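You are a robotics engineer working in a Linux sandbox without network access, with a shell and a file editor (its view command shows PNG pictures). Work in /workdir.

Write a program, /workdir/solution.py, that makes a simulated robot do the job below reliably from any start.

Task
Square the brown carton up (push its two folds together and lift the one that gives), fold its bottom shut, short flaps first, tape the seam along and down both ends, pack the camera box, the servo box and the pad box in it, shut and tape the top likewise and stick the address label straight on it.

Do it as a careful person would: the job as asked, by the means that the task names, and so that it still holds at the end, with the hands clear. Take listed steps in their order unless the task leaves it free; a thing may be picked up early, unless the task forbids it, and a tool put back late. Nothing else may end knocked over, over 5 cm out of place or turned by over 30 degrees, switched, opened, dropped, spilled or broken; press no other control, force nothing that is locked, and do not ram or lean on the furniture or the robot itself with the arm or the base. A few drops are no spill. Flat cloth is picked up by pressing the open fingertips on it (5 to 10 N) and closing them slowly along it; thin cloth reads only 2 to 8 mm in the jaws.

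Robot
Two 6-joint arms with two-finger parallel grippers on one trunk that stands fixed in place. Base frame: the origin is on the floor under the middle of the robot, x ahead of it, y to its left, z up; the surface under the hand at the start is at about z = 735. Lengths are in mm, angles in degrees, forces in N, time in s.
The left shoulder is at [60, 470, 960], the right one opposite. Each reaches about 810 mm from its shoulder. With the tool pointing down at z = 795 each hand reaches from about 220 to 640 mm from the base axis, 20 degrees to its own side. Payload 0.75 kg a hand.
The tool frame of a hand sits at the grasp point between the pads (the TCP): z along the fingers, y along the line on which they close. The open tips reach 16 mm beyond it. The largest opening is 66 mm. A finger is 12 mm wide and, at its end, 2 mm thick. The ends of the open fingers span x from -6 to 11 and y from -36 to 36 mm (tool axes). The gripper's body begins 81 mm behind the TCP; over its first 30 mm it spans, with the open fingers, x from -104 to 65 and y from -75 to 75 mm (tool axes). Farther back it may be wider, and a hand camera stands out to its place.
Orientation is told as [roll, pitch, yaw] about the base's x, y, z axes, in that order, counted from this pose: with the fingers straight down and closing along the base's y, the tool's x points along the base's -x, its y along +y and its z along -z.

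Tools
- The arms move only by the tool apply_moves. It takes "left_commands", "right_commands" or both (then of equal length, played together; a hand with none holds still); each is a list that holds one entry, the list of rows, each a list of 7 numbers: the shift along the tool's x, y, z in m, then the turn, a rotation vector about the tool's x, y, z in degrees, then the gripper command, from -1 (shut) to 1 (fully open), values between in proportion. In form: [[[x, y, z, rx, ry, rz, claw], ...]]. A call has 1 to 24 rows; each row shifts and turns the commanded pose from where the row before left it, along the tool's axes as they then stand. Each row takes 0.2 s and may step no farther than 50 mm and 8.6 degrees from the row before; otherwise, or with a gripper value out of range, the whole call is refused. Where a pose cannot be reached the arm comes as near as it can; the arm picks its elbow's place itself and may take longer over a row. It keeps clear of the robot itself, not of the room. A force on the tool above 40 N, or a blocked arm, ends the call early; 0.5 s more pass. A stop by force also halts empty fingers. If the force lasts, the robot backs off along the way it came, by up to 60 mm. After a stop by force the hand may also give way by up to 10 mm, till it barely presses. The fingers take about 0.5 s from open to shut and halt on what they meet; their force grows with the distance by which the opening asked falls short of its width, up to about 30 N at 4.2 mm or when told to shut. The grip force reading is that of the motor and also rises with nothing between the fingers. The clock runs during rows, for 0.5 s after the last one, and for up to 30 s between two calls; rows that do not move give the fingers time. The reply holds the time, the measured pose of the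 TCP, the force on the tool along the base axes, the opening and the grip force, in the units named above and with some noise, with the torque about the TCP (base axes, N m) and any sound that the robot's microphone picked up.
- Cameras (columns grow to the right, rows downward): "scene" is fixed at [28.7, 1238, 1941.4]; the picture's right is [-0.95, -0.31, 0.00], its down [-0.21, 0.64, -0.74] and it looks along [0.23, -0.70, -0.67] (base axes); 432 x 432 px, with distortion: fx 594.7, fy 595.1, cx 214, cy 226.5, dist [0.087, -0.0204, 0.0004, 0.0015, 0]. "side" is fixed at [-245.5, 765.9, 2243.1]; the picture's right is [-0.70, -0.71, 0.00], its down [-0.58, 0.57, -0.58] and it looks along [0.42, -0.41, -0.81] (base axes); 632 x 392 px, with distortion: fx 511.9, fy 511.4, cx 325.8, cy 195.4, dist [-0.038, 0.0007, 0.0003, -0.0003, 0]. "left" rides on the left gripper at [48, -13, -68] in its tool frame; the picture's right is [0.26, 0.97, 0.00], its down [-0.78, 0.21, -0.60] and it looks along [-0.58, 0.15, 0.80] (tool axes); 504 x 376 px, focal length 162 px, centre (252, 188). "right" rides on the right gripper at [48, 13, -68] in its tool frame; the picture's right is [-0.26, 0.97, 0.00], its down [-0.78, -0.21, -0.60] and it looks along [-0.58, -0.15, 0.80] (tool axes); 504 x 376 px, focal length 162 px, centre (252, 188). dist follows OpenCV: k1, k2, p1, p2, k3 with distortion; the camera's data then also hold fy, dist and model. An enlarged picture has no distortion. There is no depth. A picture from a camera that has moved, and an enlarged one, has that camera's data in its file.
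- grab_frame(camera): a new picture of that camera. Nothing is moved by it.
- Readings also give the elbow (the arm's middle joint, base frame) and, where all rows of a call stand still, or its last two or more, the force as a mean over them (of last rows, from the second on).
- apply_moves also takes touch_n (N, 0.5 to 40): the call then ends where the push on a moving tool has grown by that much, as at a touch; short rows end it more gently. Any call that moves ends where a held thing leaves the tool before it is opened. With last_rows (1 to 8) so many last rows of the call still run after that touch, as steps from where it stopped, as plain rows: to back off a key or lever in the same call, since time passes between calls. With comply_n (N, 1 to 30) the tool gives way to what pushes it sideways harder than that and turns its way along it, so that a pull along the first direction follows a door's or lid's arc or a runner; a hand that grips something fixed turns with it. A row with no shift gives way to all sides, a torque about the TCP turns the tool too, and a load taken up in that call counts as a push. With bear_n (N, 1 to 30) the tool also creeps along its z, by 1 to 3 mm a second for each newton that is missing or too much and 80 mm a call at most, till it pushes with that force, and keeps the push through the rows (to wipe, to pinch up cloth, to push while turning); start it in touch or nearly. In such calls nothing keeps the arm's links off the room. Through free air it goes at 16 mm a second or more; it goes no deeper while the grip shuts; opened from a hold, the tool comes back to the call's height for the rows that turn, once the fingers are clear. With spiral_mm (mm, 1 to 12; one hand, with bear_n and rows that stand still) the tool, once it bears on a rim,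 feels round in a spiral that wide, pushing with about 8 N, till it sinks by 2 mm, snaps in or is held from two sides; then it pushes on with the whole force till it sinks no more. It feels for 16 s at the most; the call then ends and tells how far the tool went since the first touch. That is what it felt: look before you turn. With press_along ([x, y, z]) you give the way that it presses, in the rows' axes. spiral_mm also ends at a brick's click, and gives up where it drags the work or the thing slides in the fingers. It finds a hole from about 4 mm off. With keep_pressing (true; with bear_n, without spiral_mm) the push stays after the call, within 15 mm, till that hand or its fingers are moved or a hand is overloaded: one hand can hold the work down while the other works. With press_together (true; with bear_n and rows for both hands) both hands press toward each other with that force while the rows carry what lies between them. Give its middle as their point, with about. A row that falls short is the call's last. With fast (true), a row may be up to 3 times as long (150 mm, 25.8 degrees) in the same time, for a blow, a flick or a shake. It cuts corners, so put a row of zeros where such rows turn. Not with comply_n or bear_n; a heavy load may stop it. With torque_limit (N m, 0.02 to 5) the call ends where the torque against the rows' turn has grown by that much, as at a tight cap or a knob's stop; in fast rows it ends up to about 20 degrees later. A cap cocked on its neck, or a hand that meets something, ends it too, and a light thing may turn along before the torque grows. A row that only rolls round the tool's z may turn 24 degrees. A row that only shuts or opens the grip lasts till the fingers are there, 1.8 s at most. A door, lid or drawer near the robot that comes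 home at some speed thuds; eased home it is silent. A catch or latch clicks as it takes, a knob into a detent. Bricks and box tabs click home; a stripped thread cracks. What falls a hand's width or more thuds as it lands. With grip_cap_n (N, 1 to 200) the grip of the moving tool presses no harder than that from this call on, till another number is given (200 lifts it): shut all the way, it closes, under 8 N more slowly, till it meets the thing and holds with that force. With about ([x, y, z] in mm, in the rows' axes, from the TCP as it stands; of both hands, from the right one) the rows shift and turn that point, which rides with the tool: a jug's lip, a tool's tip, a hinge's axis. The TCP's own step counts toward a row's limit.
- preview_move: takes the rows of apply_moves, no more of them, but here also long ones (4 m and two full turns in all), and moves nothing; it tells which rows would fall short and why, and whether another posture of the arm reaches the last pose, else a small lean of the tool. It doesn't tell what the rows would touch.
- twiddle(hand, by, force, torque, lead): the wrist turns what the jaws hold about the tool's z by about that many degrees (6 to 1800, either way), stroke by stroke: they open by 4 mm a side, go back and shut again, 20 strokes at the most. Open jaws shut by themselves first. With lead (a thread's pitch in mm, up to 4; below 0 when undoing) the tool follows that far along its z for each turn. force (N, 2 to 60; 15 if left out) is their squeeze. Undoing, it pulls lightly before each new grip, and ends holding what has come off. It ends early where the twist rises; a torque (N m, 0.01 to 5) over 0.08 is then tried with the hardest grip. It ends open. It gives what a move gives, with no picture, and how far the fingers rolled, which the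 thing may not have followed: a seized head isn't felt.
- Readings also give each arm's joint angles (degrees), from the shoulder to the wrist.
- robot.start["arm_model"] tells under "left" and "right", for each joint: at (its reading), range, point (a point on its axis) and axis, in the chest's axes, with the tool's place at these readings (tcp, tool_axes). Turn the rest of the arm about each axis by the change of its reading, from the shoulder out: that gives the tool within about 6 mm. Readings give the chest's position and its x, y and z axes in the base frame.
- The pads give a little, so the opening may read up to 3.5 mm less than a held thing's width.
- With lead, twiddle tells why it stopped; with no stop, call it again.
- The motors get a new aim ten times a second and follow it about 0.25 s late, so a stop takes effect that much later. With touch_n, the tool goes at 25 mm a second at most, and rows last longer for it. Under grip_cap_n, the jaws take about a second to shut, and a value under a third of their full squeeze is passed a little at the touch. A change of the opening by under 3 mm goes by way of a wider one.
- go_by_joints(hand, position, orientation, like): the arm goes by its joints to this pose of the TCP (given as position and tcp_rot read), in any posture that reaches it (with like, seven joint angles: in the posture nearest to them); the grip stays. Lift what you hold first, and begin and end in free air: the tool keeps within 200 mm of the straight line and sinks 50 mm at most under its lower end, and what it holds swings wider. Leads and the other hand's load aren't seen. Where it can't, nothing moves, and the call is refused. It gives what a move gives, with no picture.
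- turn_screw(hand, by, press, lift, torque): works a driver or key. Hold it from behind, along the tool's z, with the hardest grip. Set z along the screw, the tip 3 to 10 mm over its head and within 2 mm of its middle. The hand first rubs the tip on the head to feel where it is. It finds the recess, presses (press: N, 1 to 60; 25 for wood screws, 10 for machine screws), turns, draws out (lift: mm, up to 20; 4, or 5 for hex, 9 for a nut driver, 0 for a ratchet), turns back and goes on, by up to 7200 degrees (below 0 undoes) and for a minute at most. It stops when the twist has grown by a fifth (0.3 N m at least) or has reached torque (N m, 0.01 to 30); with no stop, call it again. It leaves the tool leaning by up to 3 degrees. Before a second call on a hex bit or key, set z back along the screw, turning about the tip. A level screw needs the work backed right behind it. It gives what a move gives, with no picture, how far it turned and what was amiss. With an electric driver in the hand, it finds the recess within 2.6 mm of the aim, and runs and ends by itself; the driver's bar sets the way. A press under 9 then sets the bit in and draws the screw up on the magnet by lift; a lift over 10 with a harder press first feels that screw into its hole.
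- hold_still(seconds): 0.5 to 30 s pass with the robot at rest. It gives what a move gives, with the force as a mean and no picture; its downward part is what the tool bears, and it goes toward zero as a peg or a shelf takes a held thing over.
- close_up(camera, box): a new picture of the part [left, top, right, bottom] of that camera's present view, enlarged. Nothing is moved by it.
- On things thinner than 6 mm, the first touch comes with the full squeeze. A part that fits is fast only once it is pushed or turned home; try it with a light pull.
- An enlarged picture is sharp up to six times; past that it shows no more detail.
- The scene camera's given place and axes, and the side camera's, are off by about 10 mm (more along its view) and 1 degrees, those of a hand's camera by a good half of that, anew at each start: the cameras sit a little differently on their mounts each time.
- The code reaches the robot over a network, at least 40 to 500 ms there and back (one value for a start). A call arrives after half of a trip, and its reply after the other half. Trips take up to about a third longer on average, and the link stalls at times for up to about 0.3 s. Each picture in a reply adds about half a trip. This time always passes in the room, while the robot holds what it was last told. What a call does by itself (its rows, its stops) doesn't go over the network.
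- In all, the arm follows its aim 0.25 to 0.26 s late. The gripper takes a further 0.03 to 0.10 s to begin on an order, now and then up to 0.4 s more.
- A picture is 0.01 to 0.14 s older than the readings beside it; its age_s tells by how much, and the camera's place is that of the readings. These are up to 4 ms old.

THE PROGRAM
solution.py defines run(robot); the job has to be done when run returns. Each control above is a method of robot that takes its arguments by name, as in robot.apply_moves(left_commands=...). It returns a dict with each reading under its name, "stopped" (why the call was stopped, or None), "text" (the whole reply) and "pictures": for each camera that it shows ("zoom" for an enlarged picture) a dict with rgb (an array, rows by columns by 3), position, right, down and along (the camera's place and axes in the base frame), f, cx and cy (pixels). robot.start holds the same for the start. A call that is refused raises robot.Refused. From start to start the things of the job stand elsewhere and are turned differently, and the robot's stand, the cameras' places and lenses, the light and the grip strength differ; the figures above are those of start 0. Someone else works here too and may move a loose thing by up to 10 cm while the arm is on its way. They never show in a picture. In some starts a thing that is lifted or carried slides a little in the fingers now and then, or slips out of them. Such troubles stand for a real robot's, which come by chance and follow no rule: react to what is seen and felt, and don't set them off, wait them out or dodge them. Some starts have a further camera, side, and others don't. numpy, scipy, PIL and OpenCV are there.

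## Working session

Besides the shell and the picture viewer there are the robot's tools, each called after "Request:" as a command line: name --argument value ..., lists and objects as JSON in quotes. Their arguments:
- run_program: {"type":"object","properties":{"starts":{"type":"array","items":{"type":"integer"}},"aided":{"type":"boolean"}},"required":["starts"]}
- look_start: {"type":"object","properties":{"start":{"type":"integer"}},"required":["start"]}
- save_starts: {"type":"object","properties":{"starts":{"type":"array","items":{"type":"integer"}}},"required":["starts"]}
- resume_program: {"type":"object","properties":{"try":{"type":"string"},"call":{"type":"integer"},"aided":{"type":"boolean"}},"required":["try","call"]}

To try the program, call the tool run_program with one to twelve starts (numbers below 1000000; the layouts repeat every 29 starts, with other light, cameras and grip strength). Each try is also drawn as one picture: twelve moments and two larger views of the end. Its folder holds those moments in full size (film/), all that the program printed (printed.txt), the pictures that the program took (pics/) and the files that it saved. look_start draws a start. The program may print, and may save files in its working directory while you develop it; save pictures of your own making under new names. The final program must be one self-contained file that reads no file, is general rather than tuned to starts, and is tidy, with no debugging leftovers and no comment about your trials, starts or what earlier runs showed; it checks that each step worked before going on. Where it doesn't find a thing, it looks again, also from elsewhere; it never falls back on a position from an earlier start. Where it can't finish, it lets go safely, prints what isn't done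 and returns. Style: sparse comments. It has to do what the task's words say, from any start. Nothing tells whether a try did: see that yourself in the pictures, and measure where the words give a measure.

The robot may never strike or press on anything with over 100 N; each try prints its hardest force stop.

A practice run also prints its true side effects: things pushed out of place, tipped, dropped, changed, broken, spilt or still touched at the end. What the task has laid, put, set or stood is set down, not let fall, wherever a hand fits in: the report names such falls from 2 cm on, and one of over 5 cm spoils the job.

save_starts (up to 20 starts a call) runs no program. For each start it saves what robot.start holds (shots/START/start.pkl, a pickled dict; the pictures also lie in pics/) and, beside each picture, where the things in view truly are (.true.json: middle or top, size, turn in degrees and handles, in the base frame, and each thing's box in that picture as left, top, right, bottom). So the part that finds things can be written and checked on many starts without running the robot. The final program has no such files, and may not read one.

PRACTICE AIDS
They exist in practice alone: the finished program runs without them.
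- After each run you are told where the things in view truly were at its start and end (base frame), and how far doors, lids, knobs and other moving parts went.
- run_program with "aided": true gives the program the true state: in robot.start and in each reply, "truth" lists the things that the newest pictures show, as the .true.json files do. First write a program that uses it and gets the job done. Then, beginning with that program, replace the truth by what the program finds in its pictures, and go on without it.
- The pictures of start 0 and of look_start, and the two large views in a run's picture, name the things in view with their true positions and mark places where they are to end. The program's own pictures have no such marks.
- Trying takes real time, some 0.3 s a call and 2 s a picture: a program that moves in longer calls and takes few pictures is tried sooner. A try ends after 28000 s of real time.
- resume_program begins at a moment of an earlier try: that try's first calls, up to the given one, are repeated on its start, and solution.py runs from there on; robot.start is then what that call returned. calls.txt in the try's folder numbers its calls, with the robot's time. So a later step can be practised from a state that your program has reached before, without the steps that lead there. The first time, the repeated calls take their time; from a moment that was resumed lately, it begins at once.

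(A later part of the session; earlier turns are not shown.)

Request:
run_program --starts '[5,6,8,9,12,10]' --aided true

```text
start 5: the program ran to its end; ended at 698 s after 484 calls; force stops 0; side effects: none; picture: runs/093_start5/film.png
truly, at the start (base frame, mm): brown carton middle [352.0, 107.0, 737.0], turned -62.0 degrees; camera box middle [372.0, 333.0, 752.0], turned 22.0 degrees; brown carton inside top [312.0, 86.0, 813.0], turned -62.0 degrees; servo box middle [490.0, 302.0, 755.0], turned -31.0 degrees; pad box middle [570.0, 131.0, 751.0], turned 144.0 degrees; address label middle [333.0, -451.0, 810.0], turned -81.0 degrees; brown carton back bottom flap middle [343.0, -67.0, 746.0], turned to 0.0 degrees (shut 90.0, open 0.0); brown carton right bottom flap middle [363.0, -97.0, 739.0], turned to -0.0 degrees (shut 90.0, open 0.0); brown carton back wall middle [422.0, -26.0, 746.0], turned to 178.0 degrees (shut 90.0, open 0.0); brown carton right wall middle [438.0, -57.0, 739.0], turned to 2.0 degrees (shut 90.0, open 0.0); brown carton left top flap middle [411.0, 177.0, 743.0], turned to 0.0 degrees (shut 90.0, open 0.0); brown carton left wall middle [336.0, 138.0, 743.0], turned to 2.0 degrees (shut 90.0, open 0.0); brown carton front top flap middle [431.0, 148.0, 737.0], turned to 0.0 degrees (shut 90.0, open 0.0); brown carton front bottom flap middle [273.0, 65.0, 737.0], turned to 0.0 degrees (shut 90.0, open 0.0); brown carton back top flap middle [500.0, 15.0, 746.0], turned to 0.0 degrees (shut 90.0, open 0.0); brown carton right top flap middle [513.0, -18.0, 739.0], turned to -0.0 degrees (shut 90.0, open 0.0)
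truly, at the end (base frame, mm): brown carton middle [304.0, -47.0, 861.0], turned -39.0 degrees; camera box middle [293.0, 349.0, 752.0], turned 19.0 degrees; brown carton inside top [352.0, 13.0, 906.0], turned -39.0 degrees; servo box middle [526.0, 315.0, 755.0], turned -28.0 degrees; pad box middle [551.0, 194.0, 751.0], turned 148.0 degrees; address label middle [333.0, -451.0, 810.0], turned -81.0 degrees; label feeder middle [365.0, -446.0, 772.0], turned -81.0 degrees; brown carton left bottom flap middle [296.0, 56.0, 908.0], turned to 89.7 degrees (shut 90.0, open 0.0); brown carton left wall middle [267.0, 81.0, 861.0], turned to 88.0 degrees (shut 90.0, open 0.0); brown carton back bottom flap middle [381.0, 40.0, 912.0], turned to 90.0 degrees (shut 90.0, open 0.0); brown carton back wall middle [404.0, 69.0, 861.0], turned to 92.0 degrees (shut 90.0, open 0.0); red tape gun middle [461.0, -255.0, 764.0], turned 7.0 degrees; brown carton right bottom flap middle [413.0, -34.0, 908.0], turned to 89.7 degrees (shut 90.0, open 0.0); brown carton front bottom flap middle [328.0, -17.0, 912.0], turned to 90.0 degrees (shut 90.0, open 0.0); brown carton right wall middle [442.0, -59.0, 861.0], turned to 88.0 degrees (shut 90.0, open 0.0); ball of twine middle [435.0, 520.0, 770.0], turned -90.0 degrees
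truly, parts that move: brown carton back bottom flap turns from 90 (shut) to 0 (open) degrees: 0 at the start, -0.6 to 90.3 on the way, 90 at the end; brown carton right bottom flap turns from 90 (shut) to 0 (open) degrees: -0 at the start, -0 to 143 on the way, 89.7 at the end; brown carton back wall turns from 90 (shut) to 0 (open) degrees: 178 at the start, 45 to 178 on the way, 92 at the end; brown carton right wall turns from 90 (shut) to 0 (open) degrees: 2 at the start, 2 to 135 on the way, 88 at the end; brown carton left top flap turns from 90 (shut) to 0 (open) degrees: 0 at the start, 0 to 0 on the way, -0 at the end; brown carton left wall turns from 90 (shut) to 0 (open) degrees: 2 at the start, 2 to 135 on the way, 88 at the end; brown carton front top flap turns from 90 (shut) to 0 (open) degrees: 0 at the start, 0 to 1.9 on the way, 0.8 at the end; brown carton front bottom flap turns from 90 (shut) to 0 (open) degrees: 0 at the start, 0 to 90.3 on the way, 90 at the end

start 6: the program ran to its end; ended at 1274 s after 697 calls; force stops 0; side effects: none; picture: runs/093_start6/film.png
truly, at the start (base frame, mm): brown carton middle [535.0, 175.0, 737.0], turned -90.0 degrees; camera box middle [591.0, 466.0, 752.0], turned -102.0 degrees; brown carton inside top [490.0, 175.0, 813.0], turned -90.0 degrees; servo box middle [380.0, 458.0, 755.0], turned 71.0 degrees; pad box middle [717.0, 330.0, 751.0], turned 27.0 degrees; address label middle [503.0, -335.0, 810.0], turned -90.0 degrees; brown carton left bottom flap middle [450.0, 210.0, 743.0], turned to 0.0 degrees (shut 90.0, open 0.0); ball of twine middle [535.0, 620.0, 770.0], turned -90.0 degrees; brown carton left wall middle [535.0, 210.0, 743.0], turned to 2.0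 degrees (shut 90.0, open 0.0); brown carton front bottom flap middle [446.0, 175.0, 737.0], turned to 0.0 degrees (shut 90.0, open 0.0); brown carton back bottom flap middle [446.0, 25.0, 746.0], turned to 0.0 degrees (shut 90.0, open 0.0); brown carton right bottom flap middle [450.0, -10.0, 739.0], turned to -0.0 degrees (shut 90.0, open 0.0); brown carton left top flap middle [620.0, 210.0, 743.0], turned to 0.0 degrees (shut 90.0, open 0.0); brown carton back wall middle [535.0, 25.0, 746.0], turned to 178.0 degrees (shut 90.0, open 0.0); brown carton right wall middle [535.0, -10.0, 739.0], turned to 2.0 degrees (shut 90.0, open 0.0); brown carton front top flap middle [624.0, 175.0, 737.0], turned to 0.0 degrees (shut 90.0, open 0.0)
truly, at the end (base frame, mm): brown carton middle [362.0, -92.0, 787.0], turned 141.0 degrees; camera box middle [441.0, -44.0, 759.0], turned -128.0 degrees; brown carton inside top [410.0, -32.0, 743.0], turned 141.0 degrees; servo box middle [365.0, -44.0, 761.0], turned 52.0 degrees; pad box middle [413.0, 19.0, 757.0], turned 53.0 degrees; address label middle [389.0, -53.0, 840.0], turned -129.0 degrees; brown carton front top flap middle [386.0, -62.0, 838.0], turned to 90.3 degrees (shut 90.0, open 0.0); label feeder middle [536.0, -335.0, 772.0], turned -90.0 degrees; brown carton left top flap middle [466.0, -78.0, 834.0], turned to 90.0 degrees (shut 90.0, open 0.0); brown carton right top flap middle [352.0, 15.0, 834.0], turned to 90.0 degrees (shut 90.0, open 0.0); brown carton left wall middle [497.0, -101.0, 787.0], turned to 88.6 degrees (shut 90.0, open 0.0); brown carton right wall middle [322.0, 39.0, 787.0], turned to 88.6 degrees (shut 90.0, open 0.0); brown carton back top flap middle [432.0, 0.0, 838.0],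 turned to 90.2 degrees (shut 90.0, open 0.0); red tape gun middle [546.0, -183.0, 764.0], turned 2.0 degrees; brown carton front bottom flap middle [386.0, -62.0, 737.0], turned to 90.0 degrees (shut 90.0, open 0.0); brown carton back wall middle [456.0, 30.0, 787.0], turned to 91.4 degrees (shut 90.0, open 0.0)
truly, parts that move: brown carton left bottom flap turns from 90 (shut) to 0 (open) degrees: 0 at the start, 0 to 143.5 on the way, 89.7 at the end; brown carton left wall turns from 90 (shut) to 0 (open) degrees: 2 at the start, 2 to 135 on the way, 88.6 at the end; brown carton front bottom flap turns from 90 (shut) to 0 (open) degrees: 0 at the start, 0 to 90.3 on the way, 90 at the end; brown carton back bottom flap turns from 90 (shut) to 0 (open) degrees: 0 at the start, -0.2 to 90.3 on the way, 90 at the end; brown carton right bottom flap turns from 90 (shut) to 0 (open) degrees: -0 at the start, -0 to 143.7 on the way, 89.7 at the end; brown carton left top flap turns from 90 (shut) to 0 (open) degrees: 0 at the start, 0 to 144.9 on the way, 90 at the end; brown carton back wall turns from 90 (shut) to 0 (open) degrees: 178 at the start, 45 to 178 on the way, 91.4 at the end; brown carton right wall turns from 90 (shut) to 0 (open) degrees: 2 at the start, 2 to 135 on the way, 88.6 at the end

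start 8: the program ran to its end; ended at 1156 s after 759 calls; force stops 0; side effects: none; picture: runs/093_start8/film.png
truly, at the start (base frame, mm): brown carton middle [458.0, 158.0, 737.0], turned -71.0 degrees; camera box middle [631.0, 278.0, 752.0], turned 85.0 degrees; brown carton inside top [415.0, 143.0, 813.0], turned -71.0 degrees; servo box middle [480.0, 388.0, 755.0], turned 170.0 degrees; pad box middle [737.0, 291.0, 751.0], turned -172.0 degrees; address label middle [492.0, -415.0, 810.0], turned -77.0 degrees; brown carton back bottom flap middle [422.0, -13.0, 746.0], turned to 0.0 degrees (shut 90.0, open 0.0); brown carton left wall middle [446.0, 191.0, 743.0], turned to 2.0 degrees (shut 90.0, open 0.0); brown carton right bottom flap middle [437.0, -45.0, 739.0], turned to -0.0 degrees (shut 90.0, open 0.0); brown carton left top flap middle [526.0, 219.0, 743.0], turned to 0.0 degrees (shut 90.0, open 0.0); brown carton left bottom flap middle [366.0, 163.0, 743.0], turned to 0.0 degrees (shut 90.0, open 0.0); brown carton front bottom flap middle [374.0, 129.0, 737.0], turned to 0.0 degrees (shut 90.0, open 0.0); brown carton front top flap middle [542.0, 187.0, 737.0], turned to 0.0 degrees (shut 90.0, open 0.0); brown carton back wall middle [506.0, 16.0, 746.0], turned to 178.0 degrees (shut 90.0, open 0.0); ball of twine middle [535.0, 570.0, 770.0], turned -90.0 degrees; brown carton right wall middle [518.0, -17.0, 739.0], turned to 2.0 degrees (shut 90.0, open 0.0)
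truly, at the end (base frame, mm): brown carton middle [365.0, -93.0, 787.0], turned 139.0 degrees; camera box middle [443.0, -45.0, 758.0], turned 50.0 degrees; servo box middle [367.0, -42.0, 762.0], turned -130.0 degrees; pad box middle [420.0, 17.0, 757.0], turned -130.0 degrees; address label middle [393.0, -54.0, 840.0], turned -131.0 degrees; brown carton front top flap middle [390.0, -64.0, 838.0], turned to 90.3 degrees (shut 90.0, open 0.0); label feeder middle [524.0, -407.0, 772.0], turned -77.0 degrees; brown carton left top flap middle [469.0, -82.0, 834.0], turned to 90.0 degrees (shut 90.0, open 0.0); brown carton right top flap middle [358.0, 14.0, 834.0], turned to 90.0 degrees (shut 90.0, open 0.0); red tape gun middle [536.0, -231.0, 764.0], turned -9.0 degrees; brown carton left wall middle [499.0, -107.0, 787.0], turned to 89.0 degrees (shut 90.0, open 0.0); brown carton right wall middle [329.0, 39.0, 787.0], turned to 89.0 degrees (shut 90.0, open 0.0); brown carton back top flap middle [438.0, -4.0, 838.0], turned to 90.2 degrees (shut 90.0, open 0.0); brown carton front bottom flap middle [390.0, -64.0, 737.0], turned to 90.0 degrees (shut 90.0, open 0.0); brown carton left bottom flap middle [469.0, -82.0, 740.0], turned to 89.7 degrees (shut 90.0, open 0.0); brown carton back wall middle [463.0, 25.0, 787.0], turned to 91.0 degrees (shut 90.0, open 0.0)
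truly, parts that move: brown carton back bottom flap turns from 90 (shut) to 0 (open) degrees: 0 at the start, -2.6 to 90.3 on the way, 90 at the end; brown carton left wall turns from 90 (shut) to 0 (open) degrees: 2 at the start, 2 to 135 on the way, 89 at the end; brown carton right bottom flap turns from 90 (shut) to 0 (open) degrees: -0 at the start, -0 to 143.6 on the way, 89.7 at the end; brown carton left top flap turns from 90 (shut) to 0 (open) degrees: 0 at the start, 0 to 144.4 on the way, 90 at the end; brown carton left bottom flap turns from 90 (shut) to 0 (open) degrees: 0 at the start, 0 to 143.1 on the way, 89.7 at the end; brown carton front bottom flap turns from 90 (shut) to 0 (open) degrees: 0 at the start, 0 to 90.3 on the way, 90 at the end; brown carton front top flap turns from 90 (shut) to 0 (open) degrees: 0 at the start, -86.5 to 90.3 on the way, 90.3 at the end; brown carton back wall turns from 90 (shut) to 0 (open) degrees: 178 at the start, 45 to 178 on the way, 91 at the end

start 9: the program ran to its end; ended at 911 s after 701 calls; force stops 0; side effects: none; picture: runs/093_start9/film.png
truly, at the start (base frame, mm): brown carton middle [501.0, 212.0, 737.0], turned -89.0 degrees; camera box middle [471.0, 402.0, 752.0], turned -40.0 degrees; brown carton inside top [457.0, 212.0, 813.0], turned -89.0 degrees; servo box middle [471.0, 516.0, 755.0], turned -68.0 degrees; pad box middle [687.0, 331.0, 751.0], turned 162.0 degrees; address label middle [452.0, -326.0, 810.0], turned -78.0 degrees; brown carton back bottom flap middle [415.0, 61.0, 746.0], turned to 0.0 degrees (shut 90.0, open 0.0); brown carton left bottom flap middle [416.0, 246.0, 743.0], turned to 0.0 degrees (shut 90.0, open 0.0); brown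 carton left wall middle [501.0, 248.0, 743.0], turned to 2.0 degrees (shut 90.0, open 0.0); brown carton back wall middle [503.0, 63.0, 746.0], turned to 178.0 degrees (shut 90.0, open 0.0); brown carton front bottom flap middle [412.0, 211.0, 737.0], turned to 0.0 degrees (shut 90.0, open 0.0); brown carton left top flap middle [586.0, 249.0, 743.0], turned to 0.0 degrees (shut 90.0, open 0.0); red tape gun middle [523.0, -133.0, 764.0], turned -10.0 degrees; brown carton front top flap middle [590.0, 214.0, 737.0], turned to 0.0 degrees (shut 90.0, open 0.0); brown carton back top flap middle [592.0, 64.0, 746.0], turned to 0.0 degrees (shut 90.0, open 0.0); ball of twine middle [535.0, 670.0, 770.0], turned -90.0 degrees
truly, at the end (base frame, mm): brown carton middle [332.0, -28.0, 787.0], turned 142.0 degrees; camera box middle [410.0, 19.0, 759.0], turned -127.0 degrees; brown carton inside top [380.0, 32.0, 743.0], turned 142.0 degrees; servo box middle [335.0, 20.0, 761.0], turned -127.0 degrees; pad box middle [384.0, 82.0, 757.0], turned -127.0 degrees; address label middle [452.0, -326.0, 810.0], turned -78.0 degrees; brown carton back top flap middle [442.0, 115.0, 865.0], turned to -45.2 degrees (shut 90.0, open 0.0); brown carton right top flap middle [321.0, 79.0, 839.0], turned to 82.4 degrees (shut 90.0, open 0.0); label feeder middle [484.0, -320.0, 772.0], turned -78.0 degrees; brown carton front top flap middle [314.0, -51.0, 863.0], turned to -49.4 degrees (shut 90.0, open 0.0); brown carton right wall middle [291.0, 102.0, 787.0], turned to 88.7 degrees (shut 90.0, open 0.0); brown carton back wall middle [425.0, 94.0, 787.0], turned to 91.3 degrees (shut 90.0, open 0.0); brown carton left top flap middle [459.0, -31.0, 871.0], turned to 14.2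 degrees (shut 90.0, open 0.0); red tape gun middle [492.0, -185.0, 764.0], turned 0.0 degrees; brown carton right bottom flap middle [321.0, 79.0, 740.0], turned to 89.7 degrees (shut 90.0, open 0.0); brown carton left wall middle [466.0, -37.0, 787.0], turned to 88.7 degrees (shut 90.0, open 0.0)
truly, parts that move: brown carton back bottom flap turns from 90 (shut) to 0 (open) degrees: 0 at the start, -5.2 to 90.3 on the way, 90 at the end; brown carton left bottom flap turns from 90 (shut) to 0 (open) degrees: 0 at the start, 0 to 143.3 on the way, 89.7 at the end; brown carton left wall turns from 90 (shut) to 0 (open) degrees: 2 at the start, 2 to 135 on the way, 88.7 at the end; brown carton back wall turns from 90 (shut) to 0 (open) degrees: 178 at the start, 45 to 178 on the way, 91.3 at the end; brown carton front bottom flap turns from 90 (shut) to 0 (open) degrees: 0 at the start, 0 to 90.3 on the way, 90 at the end; brown carton left top flap turns from 90 (shut) to 0 (open) degrees: 0 at the start, -0.1 to 33.4 on the way, 14.2 at the end; brown carton front top flap turns from 90 (shut) to 0 (open) degrees: 0 at the start, -87.7 to 2.1 on the way, -49.4 at the end; brown carton back top flap turns from 90 (shut) to 0 (open) degrees: 0 at the start, -86.7 to 0.9 on the way, -45.2 at the end

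start 12: the program ran to its end; ended at 276 s after 230 calls; force stops 1, the hardest at 40 N; side effects: none; picture: runs/093_start12/film.png
truly, at the start (base frame, mm): brown carton middle [326.0, 100.0, 737.0], turned -69.0 degrees; camera box middle [515.0, 306.0, 752.0], turned -172.0 degrees; brown carton inside top [284.0, 85.0, 813.0], turned -69.0 degrees; servo box middle [312.0, 285.0, 755.0], turned 100.0 degrees; pad box middle [298.0, 437.0, 751.0], turned -41.0 degrees; address label middle [453.0, -420.0, 810.0], turned -101.0 degrees; brown carton back bottom flap middle [297.0, -71.0, 746.0], turned to 0.0 degrees (shut 90.0, open 0.0); brown carton right bottom flap middle [313.0, -103.0, 739.0], turned to -0.0 degrees (shut 90.0, open 0.0); brown carton back wall middle [379.0, -39.0, 746.0], turned to 178.0 degrees (shut 90.0, open 0.0); brown carton right wall middle [392.0, -72.0, 739.0], turned to 2.0 degrees (shut 90.0, open 0.0); brown carton front bottom flap middle [243.0, 69.0, 737.0], turned to 0.0 degrees (shut 90.0, open 0.0); brown carton left bottom flap middle [234.0, 103.0, 743.0], turned to 0.0 degrees (shut 90.0, open 0.0); ball of twine middle [385.0, 570.0, 770.0], turned -90.0 degrees; brown carton back top flap middle [462.0, -8.0, 746.0], turned to 0.0 degrees (shut 90.0, open 0.0); brown carton left wall middle [313.0, 133.0, 743.0], turned to 2.0 degrees (shut 90.0, open 0.0); brown carton left top flap middle [392.0, 164.0, 743.0], turned to 0.0 degrees (shut 90.0, open 0.0)
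truly, at the end (base frame, mm): brown carton middle [345.0, 331.0, 773.0], turned -78.0 degrees; camera box middle [554.0, 305.0, 752.0], turned -170.0 degrees; brown carton inside top [306.0, 297.0, 845.0], turned -78.0 degrees; servo box middle [439.0, 404.0, 755.0], turned 124.0 degrees; pad box middle [295.0, 452.0, 751.0], turned -41.0 degrees; address label middle [453.0, -420.0, 810.0], turned -101.0 degrees; brown carton left wall middle [339.0, 361.0, 829.0], turned to 32.4 degrees (shut 90.0, open 0.0); brown carton left bottom flap middle [256.0, 343.0, 829.0], turned to 0.0 degrees (shut 90.0, open 0.0); brown carton left top flap middle [422.0, 378.0, 829.0], turned to 0.1 degrees (shut 90.0, open 0.0); brown carton back wall middle [375.0, 187.0, 811.0], turned to 147.6 degrees (shut 90.0, open 0.0); brown carton front bottom flap middle [258.0, 312.0, 773.0], turned to 1.0 degrees (shut 90.0, open 0.0); brown carton back bottom flap middle [288.0, 168.0, 811.0], turned to 0.0 degrees (shut 90.0, open 0.0); brown carton front top flap middle [432.0, 349.0, 773.0], turned to 1.3 degrees (shut 90.0, open 0.0); brown carton back top flap middle [462.0, 205.0, 811.0], turned to 0.1 degrees (shut 90.0, open 0.0); red tape gun middle [461.0, -243.0, 764.0], turned 9.0 degrees; label feeder middle [485.0, -426.0, 772.0], turned -101.0 degrees
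truly, parts that move: brown carton back bottom flap turns from 90 (shut) to 0 (open) degrees: 0 at the start, 0 to 0 on the way, 0 at the end; brown carton right bottom flap turns from 90 (shut) to 0 (open) degrees: -0 at the start, -0 to 1.2 on the way, 1.1 at the end; brown carton back wall turns from 90 (shut) to 0 (open) degrees: 178 at the start, 86 to 178 on the way, 147.6 at the end; brown carton right wall turns from 90 (shut) to 0 (open) degrees: 2 at the start, 2 to 94 on the way, 32.4 at the end; brown carton front bottom flap turns from 90 (shut) to 0 (open) degrees: 0 at the start, 0 to 1 on the way, 1 at the end; brown carton left bottom flap turns from 90 (shut) to 0 (open) degrees: 0 at the start, 0 to 0 on the way, 0 at the end; brown carton back top flap turns from 90 (shut) to 0 (open) degrees: 0 at the start, 0 to 0.1 on the way, 0.1 at the end; brown carton left wall turns from 90 (shut) to 0 (open) degrees: 2 at the start, 2 to 94 on the way, 32.4 at the end

start 10: the program ran to its end; ended at 1116 s after 717 calls; force stops 0; side effects: none; picture: runs/093_start10/film.png
truly, at the start (base frame, mm): camera box middle [453.0, 480.0, 752.0], turned -126.0 degrees; brown carton inside top [390.0, 175.0, 813.0], turned -90.0 degrees; servo box middle [336.0, 438.0, 755.0], turned 123.0 degrees; pad box middle [397.0, 343.0, 751.0], turned 92.0 degrees; address label middle [403.0, -335.0, 810.0], turned -90.0 degrees; brown carton back bottom flap middle [346.0, 25.0, 746.0], turned to 0.0 degrees (shut 90.0, open 0.0); brown carton right bottom flap middle [350.0, -10.0, 739.0], turned to -0.0 degrees (shut 90.0, open 0.0); brown carton back wall middle [435.0, 25.0, 746.0], turned to 178.0 degrees (shut 90.0, open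 0.0); brown carton right wall middle [435.0, -10.0, 739.0], turned to 2.0 degrees (shut 90.0, open 0.0); brown carton front bottom flap middle [346.0, 175.0, 737.0], turned to 0.0 degrees (shut 90.0, open 0.0); brown carton left bottom flap middle [350.0, 210.0, 743.0], turned to 0.0 degrees (shut 90.0, open 0.0); brown carton back top flap middle [524.0, 25.0, 746.0], turned to 0.0 degrees (shut 90.0, open 0.0); brown carton right top flap middle [520.0, -10.0, 739.0], turned to -0.0 degrees (shut 90.0, open 0.0); brown carton left wall middle [435.0, 210.0, 743.0], turned to 2.0 degrees (shut 90.0, open 0.0); red tape gun middle [444.0, -186.0, 764.0], turned 2.0 degrees; brown carton front top flap middle [524.0, 175.0, 737.0], turned to 0.0 degrees (shut 90.0, open 0.0)
truly, at the end (base frame, mm): brown carton middle [329.0, -68.0, 787.0], turned 144.0 degrees; camera box middle [404.0, -12.0, 758.0], turned -125.0 degrees; brown carton inside top [373.0, -6.0, 743.0], turned 144.0 degrees; servo box middle [326.0, -17.0, 762.0], turned 55.0 degrees; address label middle [356.0, -30.0, 840.0], turned -126.0 degrees; label feeder middle [435.0, -334.0, 772.0], turned -89.0 degrees; red tape gun middle [444.0, -203.0, 764.0], turned 0.0 degrees; brown carton right top flap middle [313.0, 38.0, 834.0], turned to 90.0 degrees (shut 90.0, open 0.0); brown carton front top flap middle [351.0, -37.0, 838.0], turned to 90.3 degrees (shut 90.0, open 0.0); brown carton back top flap middle [394.0, 27.0, 838.0], turned to 90.2 degrees (shut 90.0, open 0.0); brown carton left top flap middle [432.0, -48.0, 834.0], turned to 90.0 degrees (shut 90.0, open 0.0); brown carton right wall middle [282.0, 60.0, 787.0], turned to 89.1 degrees (shut 90.0, open 0.0); brown carton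 back wall middle [416.0, 58.0, 787.0], turned to 90.9 degrees (shut 90.0, open 0.0); brown carton left wall middle [464.0, -70.0, 787.0], turned to 89.1 degrees (shut 90.0, open 0.0); ball of twine middle [435.0, 620.0, 770.0], turned -90.0 degrees; brown carton front bottom flap middle [351.0, -37.0, 737.0], turned to 90.0 degrees (shut 90.0, open 0.0)
truly, parts that move: brown carton back bottom flap turns from 90 (shut) to 0 (open) degrees: 0 at the start, -2.1 to 90.3 on the way, 90 at the end; brown carton right bottom flap turns from 90 (shut) to 0 (open) degrees: -0 at the start, -0 to 142.9 on the way, 89.7 at the end; brown carton back wall turns from 90 (shut) to 0 (open) degrees: 178 at the start, 45 to 178 on the way, 90.9 at the end; brown carton right wall turns from 90 (shut) to 0 (open) degrees: 2 at the start, 2 to 135 on the way, 89.1 at the end; brown carton front bottom flap turns from 90 (shut) to 0 (open) degrees: 0 at the start, -0.7 to 90.3 on the way, 90 at the end; brown carton left bottom flap turns from 90 (shut) to 0 (open) degrees: 0 at the start, 0 to 143.1 on the way, 89.7 at the end; brown carton back top flap turns from 90 (shut) to 0 (open) degrees: 0 at the start, -84.6 to 90.3 on the way, 90.2 at the end; brown carton right top flap turns from 90 (shut) to 0 (open) degrees: -0 at the start, -0 to 142.5 on the way, 90 at the end
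```

```bash
cd /workdir && cat dev/L; for s in 5 6 8 9 12 10; do echo "#### $s"; grep -E "^=====|TROUBLE|STOP|REACH|FAILED|CRASH|label_on|packed|is_taped|in_hand" runs/093_start$s/log.txt | grep -vE "^===== [0-9]+ " | cut -c1-220; done
```

```text
#!/bin/bash
# L run [from-step] [-a]: log without moves
case $1 in *start*) G=$1;; *) G="$1*";; esac
for f in /workdir/runs/$G/log.txt; do echo "## $f" | sed 's,/workdir/runs/,,'
awk -v s="${2:-0}" -v e="${3:-99}" '/^===== [0-9]/{on=($2>=s && $2<=e)} on' $f | if [ "$4" = a ]; then cat; else grep -v '^     fit' | awk '!/^  \./ || /STOP|REACH/'; fi | cut -c1-${W:-230}
done
#### 5
   in_hand tape gun sag 49.4 [ 39.8 -16.5  28.8] force 22.2 [[0.36], [0.36], [0.37], [0.67], [0.91], [0.89]]
   in_hand tape gun sag 49.4 [ 39.8 -16.5  28.8] force 22.2 [[0.91], [0.81], [0.91], [0.38], [0.12], [0.05]]
   in_hand tape gun sag 32.6 [ 40.6 -16.5  11.4] force 21.7 [[0.67], [0.14], [0.69], [0.06], [0.09], [0.06]]
   in_hand tape gun sag 16.1 [ 42.4 -16.5   4.3] force 22.5 [[0.67], [0.64], [0.69], [0.16], [0.1], [0.04]]
   in_hand tape gun sag 8.1 [ 43.1 -16.5  -0.2] force 22.5 [[0.6], [0.66], [0.64], [0.27], [0.05], [0.09]]
   in_hand tape gun sag 0.4 [ 40.5 -16.5  -3. ] force 22.1 [[0.64], [0.64], [0.71], [0.2], [0.24], [0.14]]
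   in_hand tape gun sag -7.1 [ 42.  -16.5 -10.8] force 22.4 [[0.6], [0.62], [0.69], [0.25], [0.15], [0.14]]
   in_hand tape gun sag 1.9 [ 38.7 -16.5  -4. ] force 22.1 [[0.89], [0.89], [0.92], [0.83], [0.29], [0.21]]
   TROUBLE the tape does not take ['tape:1832', 'tape_far_end:1781', 'lay_on_wall:1769']
   in_hand tape gun sag 54.9 [ 47.2 -16.5  34.1] force 22.5 [[0.5], [0.55], [0.58], [0.78], [0.81], [0.9]]
   in_hand tape gun sag 52.2 [ 36.2 -16.5  30.9] force 22.1 [[0.19], [0.47], [0.52], [0.66], [0.69], [0.9]]
   in_hand tape gun sag 50.8 [ 36.5 -16.5  32. ] force 22.1 [[0.9], [0.67], [0.88], [0.38], [0.12], [0.08]]
   in_hand tape gun sag 24.9 [ 40.2 -16.5  12.7] force 21.7 [[0.78], [0.12], [0.73], [0.09], [0.08], [0.06]]
   in_hand tape gun sag 15.2 [ 39.2 -16.5   4.4] force 22.0 [[0.63], [0.51], [0.63], [0.15], [0.06], [0.08]]
   in_hand tape gun sag 7.3 [ 40.9 -16.5   0.4] force 22.3 [[0.59], [0.59], [0.66], [0.14], [0.07], [0.09]]
   in_hand tape gun sag 2.6 [ 43.8 -16.5  -4. ] force 21.6 [[0.78], [0.78], [0.82], [0.73], [0.2], [0.16]]
   in_hand tape gun sag 9.4 [ 42.4 -16.5   0.4] force 21.6 [[0.88], [0.88], [0.86], [0.86], [0.24], [0.14]]
   in_hand tape gun sag 2.6 [ 46.4 -16.5  -4.8] force 22.4 [[0.7], [0.66], [0.8], [0.44], [0.29], [0.14]]
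   TROUBLE the tape does not run unbroken along the seam ['tape:1833', 'tape_seam:1790', 'lay_on_seam:1774']
   in_hand tape gun sag 52.8 [ 43.3 -16.5  35.3] force 22.3 [[0.57], [0.54], [0.64], [0.8], [0.96], [0.96]]
   in_hand tape gun sag 53.8 [ 32.8 -16.5  33.7] force 21.7 [[0.46], [0.46], [0.55], [0.62], [0.7], [0.93]]
   in_hand tape gun sag 53.8 [ 32.8 -16.5  33.7] force 21.7 [[0.91], [0.75], [0.91], [0.48], [0.11], [0.12]]
   in_hand tape gun sag 26.0 [ 38.6 -16.5  16.7] force 22.0 [[0.35], [0.08], [0.8], [0.08], [0.08], [0.09]]
   in_hand tape gun sag 20.7 [ 40.2 -16.5  13.8] force 22.1 [[0.83], [0.82], [0.87], [0.16], [0.12], [0.09]]
   in_hand tape gun sag 6.4 [ 39.1 -16.5   4.2] force 22.0 [[0.61], [0.17], [0.57], [0.11], [0.05], [0.06]]
   in_hand tape gun sag 7.7 [ 38.2 -16.5   2.4] force 22.3 [[0.78], [0.76], [0.77], [0.55], [0.2], [0.11]]
   in_hand tape gun sag 7.7 [ 38.2 -16.5   2.4] force 22.2 [[0.91], [0.91], [0.93], [0.93], [0.2], [0.13]]
   in_hand tape gun sag 7.5 [ 40.7 -16.5   0.7] force 22.1 [[0.76], [0.78], [0.8], [0.46], [0.19], [0.14]]
   TROUBLE the tape does not run unbroken along the seam ['tape:1833', 'tape_seam:1790', 'lay_on_seam:1774']
   in_hand tape gun sag 55.1 [ 35.3 -16.5  36.4] force 21.9 [[0.49], [0.66], [0.58], [0.76], [0.94], [0.96]]
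===== FAILED tape the bottom
#### 6
   in_hand tape gun sag 0.0 [ 35.  -16.5   0. ] force 33.0 [[0.86], [0.86], [0.87], [0.43], [0.3], [0.19]]
   in_hand tape gun sag 3.1 [ 35.2 -16.5  -0. ] force 33.4 [[0.81], [0.85], [0.78], [0.79], [0.28], [0.25]]
   in_hand tape gun sag 3.1 [ 35.2 -16.5  -0. ] force 33.4 [[0.77], [0.81], [0.72], [0.75], [0.27], [0.11]]
   in_hand tape gun sag 3.1 [ 35.2 -16.5  -0. ] force 33.0 [[0.94], [0.91], [0.93], [0.42], [0.32], [0.33]]
   in_hand tape gun sag 4.9 [ 38.8 -16.5   0.6] force 33.0 [[0.83], [0.79], [0.79], [0.8], [0.33], [0.18]]
   in_hand tape gun sag 3.5 [ 38.2 -16.5  -1.3] force 32.8 [[0.78], [0.76], [0.75], [0.29], [0.12], [0.1]]
   in_hand tape gun sag 10.8 [ 40.2 -16.5   2.7] force 33.6 [[0.92], [0.92], [0.93], [0.92], [0.53], [0.22]]
   is_taped True [[62, -94, 84, -41], [84, 97, 82, 0], [82, 98, 91, 40], [117, 0, 0, 108], [0, 57, 1, 0]]
   in_hand camera box sag 178.1 [-0.8  0.  23.7] force 32.9 [[0.91], [0.91], [0.91], [0.91], [0.43], [0.36]]
   packed shares camera box {'camera box': 0.096, 'servo box': 0.0, 'pad box': 0.0}
   TROUBLE the servo box is not between the fingers ['pack:1912', 'grip_box:1893']
   in_hand servo box sag -169.1 [-2.8  0.  23.1] force 33.1 [[0.68], [0.7], [0.68], [0.65], [0.65], [0.47]]
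   packed shares servo box {'camera box': 0.09, 'servo box': 0.028, 'pad box': 0.0}
   in_hand pad box sag 169.6 [ 3.8  0.  22.1] force 33.0 [[0.87], [0.89], [0.87], [0.83], [0.65], [0.38]]
   packed shares pad box {'camera box': 0.095, 'servo box': 0.042, 'pad box': 0.054}
   in_hand tape gun sag 7.5 [ 36.1 -16.5   3.4] force 33.2 [[0.84], [0.89], [0.83], [0.85], [0.42], [0.1]]
   in_hand tape gun sag 7.5 [ 36.1 -16.5   3.4] force 33.2 [[0.89], [0.89], [0.8], [0.78], [0.31], [0.23]]
   in_hand tape gun sag 7.5 [ 36.1 -16.5   3.4] force 32.9 [[0.92], [0.87], [0.92], [0.91], [0.29], [0.09]]
   in_hand tape gun sag 6.7 [ 37.5 -16.5   1.3] force 32.6 [[0.84], [0.85], [0.83], [0.82], [0.3], [0.25]]
   in_hand tape gun sag 6.4 [ 37.4 -16.5   2.8] force 33.1 [[0.83], [0.83], [0.68], [0.43], [0.21], [0.09]]
   in_hand tape gun sag 8.9 [ 40.1 -16.5   4.2] force 32.7 [[0.93], [0.91], [0.92], [0.92], [0.47], [0.19]]
   is_taped True [[59, -92, 74, -30], [95, 99, 68, 11], [96, 97, 82, 49], [119, 0, 0, 0], [0, 68, 54, 0]]
   label_on None TRUE [503.0, -335.0, 810.0] -90.0 tilt 0
   label_on [ -0.9 -32.7  -0.5] TRUE [387.0, -48.0, 840.0] -129.0 tilt 0
   label_on [ -1.8 -31.8  -0.4] TRUE [389.0, -53.0, 840.0] -129.0 tilt 0
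===== END call 697, 1268s
#### 8
   in_hand tape gun sag 5.0 [ 35.7 -16.5   0.9] force 33.0 [[0.82], [0.84], [0.81], [0.72], [0.23], [0.12]]
   in_hand tape gun sag 5.0 [ 35.7 -16.5   0.9] force 33.0 [[0.84], [0.84], [0.8], [0.37], [0.2], [0.16]]
   in_hand tape gun sag 5.0 [ 35.7 -16.5   0.9] force 32.8 [[0.89], [0.89], [0.91], [0.47], [0.2], [0.18]]
   in_hand tape gun sag 5.5 [ 39.3 -16.5   0.4] force 33.2 [[0.85], [0.84], [0.84], [0.47], [0.2], [0.19]]
   in_hand tape gun sag 6.1 [ 38.8 -16.5   2.8] force 32.9 [[0.91], [0.91], [0.92], [0.9], [0.19], [0.16]]
   in_hand tape gun sag 53.0 [ 46.8 -16.5  38.7] force 32.4 [[0.54], [0.49], [0.52], [0.81], [0.96], [0.96]]
   is_taped True [[28, 97, 102, 94], [71, 100, 102, 103], [74, 105, 107, 99], [114, 0, 0, 117], [0, 76, -12, 0]]
   in_hand camera box sag -179.7 [-0.4  0.  21.5] force 33.0 [[0.84], [0.83], [0.83], [0.84], [0.39], [0.43]]
   packed shares camera box {'camera box': 0.093, 'servo box': 0.0, 'pad box': 0.0}
   in_hand servo box sag -168.5 [-5.7  0.  21.9] force 32.9 [[0.88], [0.88], [0.78], [0.9], [0.67], [0.59]]
   packed shares servo box {'camera box': 0.089, 'servo box': 0.031, 'pad box': 0.0}
   TROUBLE the pad box is not between the fingers ['pack:1912', 'grip_box:1893']
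   TROUBLE the pad box is not between the fingers ['pack:1912', 'grip_box:1893']
   in_hand pad box sag 168.7 [-0.2  0.  16. ] force 32.4 [[0.98], [0.98], [0.61], [0.81], [0.76], [0.55]]
   packed shares pad box {'camera box': 0.091, 'servo box': 0.036, 'pad box': 0.053}
   in_hand tape gun sag 4.2 [ 35.6 -16.5  -1.1] force 33.3 [[0.76], [0.84], [0.76], [0.47], [0.19], [0.22]]
   in_hand tape gun sag 4.2 [ 35.6 -16.5  -1.1] force 33.3 [[0.85], [0.88], [0.79], [0.36], [0.22], [0.16]]
   in_hand tape gun sag 4.2 [ 35.6 -16.5  -1.1] force 32.9 [[0.9], [0.91], [0.89], [0.53], [0.21], [0.15]]
   in_hand tape gun sag 5.9 [ 38.6 -16.5  -0.7] force 32.8 [[0.89], [0.85], [0.85], [0.47], [0.24], [0.14]]
   in_hand tape gun sag 6.5 [ 38.4 -16.5   1.7] force 33.2 [[0.91], [0.9], [0.9], [0.46], [0.2], [0.16]]
   in_hand tape gun sag 10.8 [ 41.1 -16.5   2.4] force 32.7 [[0.89], [0.89], [0.89], [0.8], [0.47], [0.18]]
   is_taped True [[40, -127, 102, 100], [90, 104, 101, 108], [88, 103, 100, 101], [120, 0, 0, 114], [0, 60, 47, 0]]
   label_on None TRUE [492.0, -415.0, 810.0] -77.0 tilt 0
   label_on [ -2.  -30.8  -0.5] TRUE [392.0, -51.0, 841.0] -131.0 tilt 0
   label_on [ -3.  -29.9  -0.5] TRUE [393.0, -54.0, 840.0] -131.0 tilt 0
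===== END call 758, 1153s
#### 9
   in_hand tape gun sag 2.3 [ 35.  -16.5   3.1] force 33.2 [[0.92], [0.92], [0.92], [0.78], [0.18], [0.16]]
   in_hand tape gun sag -0.4 [ 36.6 -16.5   1.8] force 33.1 [[0.73], [0.73], [0.77], [0.46], [0.16], [0.14]]
   in_hand tape gun sag -0.2 [ 36.2 -16.5   3.3] force 33.1 [[0.8], [0.74], [0.8], [0.29], [0.16], [0.16]]
   in_hand tape gun sag 4.8 [ 34.8 -16.5   4.2] force 33.1 [[0.92], [0.89], [0.93], [0.84], [0.16], [0.14]]
   in_hand tape gun sag 0.9 [ 39.4 -16.5   2.6] force 33.0 [[0.78], [0.74], [0.81], [0.31], [0.19], [0.15]]
   in_hand tape gun sag 3.4 [ 36.6 -16.5   3.1] force 32.8 [[0.85], [0.86], [0.81], [0.42], [0.14], [0.11]]
   in_hand tape gun sag 36.7 [ 41.7 -16.5  25.6] force 33.4 [[0.52], [0.85], [0.54], [0.98], [0.96], [0.85]]
   is_taped True [[26, -80, -84, 108], [91, 95, 109, 108], [95, 91, 109, 107], [117, 0, 0, 0], [0, 36, 0, 0]]
   in_hand camera box sag -179.8 [ 0.8  0.  19.6] force 32.7 [[0.95], [0.95], [0.95], [0.95], [0.93], [0.27]]
   packed shares camera box {'camera box': 0.091, 'servo box': 0.0, 'pad box': 0.0}
   in_hand servo box sag -168.8 [-2.6  0.  23.5] force 32.7 [[0.88], [0.9], [0.88], [0.9], [0.79], [0.35]]
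   packed shares servo box {'camera box': 0.073, 'servo box': 0.013, 'pad box': 0.0}
   in_hand pad box sag 170.3 [ 2.3  0.  19.3] force 33.3 [[0.93], [0.94], [0.93], [0.93], [0.69], [0.48]]
   packed shares pad box {'camera box': 0.064, 'servo box': 0.034, 'pad box': 0.059}
   TROUBLE a short flap still stands ['fold_short_flaps:1619']
   TROUBLE a short flap still stands ['fold_short_flaps:1619']
   TROUBLE a short flap still stands ['fold_short_flaps:1619']
===== FAILED fold the short top flaps
#### 12
  . 159 182s a  l [373 265 754] e[ 1.1  7.6 -5.7] r5.5 F[1 3 0] o0.0 r [375  28 895] e[  5.4 -52.3 -16.3] r9.0 F[2 0 2] o23.5  STOP stopped in row 19 (right hand): the force on the tool passed its limit at 40 N (the read
   TROUBLE stopped in row 19 (right hand): the force on the tool passed its limit at 40 N (the readings are from after the stop); the commanded pose is now the measured one ['square:1558', 'bend_past_square:1537', 'go:72
   TROUBLE in come_to_carton the carton has been moved
   TROUBLE the carton has been moved ['square:1558', 'bend_past_square:1533', 'g:2066']
   TROUBLE in locate_lying the carton is not as it should be
   TROUBLE the carton is not as it should be ['square:1558', 'bend_past_square:1548', 'g:2066']
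===== FAILED square the carton
#### 10
   in_hand tape gun sag 1.6 [ 36.1 -16.5  -0.3] force 33.5 [[0.81], [0.81], [0.81], [0.76], [0.26], [0.23]]
   in_hand tape gun sag 10.3 [ 35.5 -16.5   5.4] force 33.1 [[0.72], [0.81], [0.72], [0.81], [0.27], [0.19]]
   in_hand tape gun sag 10.3 [ 35.5 -16.5   5.4] force 33.1 [[0.83], [0.85], [0.74], [0.83], [0.26], [0.16]]
   in_hand tape gun sag 10.3 [ 35.5 -16.5   5.4] force 33.2 [[0.79], [0.77], [0.71], [0.82], [0.3], [0.23]]
   in_hand tape gun sag 10.3 [ 35.5 -16.5   5.4] force 32.8 [[0.76], [0.74], [0.66], [0.58], [0.25], [0.22]]
   in_hand tape gun sag 10.3 [ 35.5 -16.5   5.4] force 32.9 [[0.73], [0.73], [0.71], [0.6], [0.24], [0.18]]
   in_hand tape gun sag 10.3 [ 35.5 -16.5   5.4] force 33.1 [[0.83], [0.81], [0.75], [0.76], [0.29], [0.17]]
   in_hand tape gun sag 6.4 [ 36.8 -16.5   6.4] force 33.2 [[0.76], [0.76], [0.77], [0.64], [0.29], [0.25]]
   in_hand tape gun sag 10.1 [ 36.5 -16.5   5.8] force 32.8 [[0.82], [0.82], [0.73], [0.82], [0.3], [0.32]]
   in_hand tape gun sag 10.1 [ 36.5 -16.5   5.8] force 32.8 [[0.89], [0.89], [0.89], [0.68], [0.25], [0.23]]
   in_hand tape gun sag 10.6 [ 38.8 -16.5   5.1] force 33.5 [[0.79], [0.8], [0.76], [0.79], [0.36], [0.29]]
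   in_hand tape gun sag 10.6 [ 38.8 -16.5   5.1] force 33.5 [[0.87], [0.86], [0.9], [0.7], [0.37], [0.26]]
   in_hand tape gun sag 21.0 [ 40.2 -16.5  13.5] force 33.4 [[0.95], [0.95], [0.97], [0.77], [0.83], [0.55]]
   is_taped True [[51, 93, 103, 103], [95, 94, 95, 105], [99, 97, 70, 107], [119, 0, 0, 0], [0, 40, 87, 0]]
   in_hand camera box sag 177.9 [ 0.7  0.  24. ] force 32.9 [[0.91], [0.91], [0.91], [0.91], [0.41], [0.39]]
   packed shares camera box {'camera box': 0.061, 'servo box': 0.0, 'pad box': 0.0}
   in_hand servo box sag -168.3 [-2.2  0.  22.7] force 33.3 [[0.77], [0.77], [0.62], [0.54], [0.52], [0.58]]
   packed shares servo box {'camera box': 0.071, 'servo box': 0.03, 'pad box': 0.0}
   in_hand pad box sag 170.0 [ 5.2  0.  23.5] force 32.7 [[0.98], [0.98], [0.98], [0.94], [0.79], [0.48]]
   packed shares pad box {'camera box': 0.063, 'servo box': 0.034, 'pad box': 0.051}
   in_hand tape gun sag 1.9 [ 35.2 -16.5   0.7] force 32.4 [[0.78], [0.78], [0.67], [0.48], [0.14], [0.23]]
   in_hand tape gun sag 1.9 [ 35.2 -16.5   0.7] force 32.4 [[0.8], [0.8], [0.68], [0.37], [0.13], [0.2]]
   in_hand tape gun sag 1.9 [ 35.2 -16.5   0.7] force 32.8 [[0.88], [0.86], [0.87], [0.5], [0.23], [0.23]]
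   in_hand tape gun sag 2.3 [ 37.6 -16.5   0.4] force 33.2 [[0.75], [0.75], [0.7], [0.4], [0.2], [0.16]]
   in_hand tape gun sag 2.3 [ 37.6 -16.5   0.4] force 33.2 [[0.77], [0.77], [0.79], [0.71], [0.17], [0.21]]
   in_hand tape gun sag 5.9 [ 40.2 -16.5   4.5] force 33.1 [[0.9], [0.94], [0.92], [0.65], [0.52], [0.34]]
   is_taped True [[59, 80, 101, 103], [89, 99, 92, 103], [104, 101, 53, 102], [117, 0, 0, 0], [0, 28, 83, 0]]
   label_on None TRUE [403.0, -335.0, 810.0] -90.0 tilt 0
   label_on [  2.1 -31.7  -0. ] TRUE [356.0, -29.0, 841.0] -126.0 tilt 0
   label_on [  1.7 -32.2  -0.1] TRUE [356.0, -30.0, 840.0] -126.0 tilt 0
===== END call 717, 1114s
```

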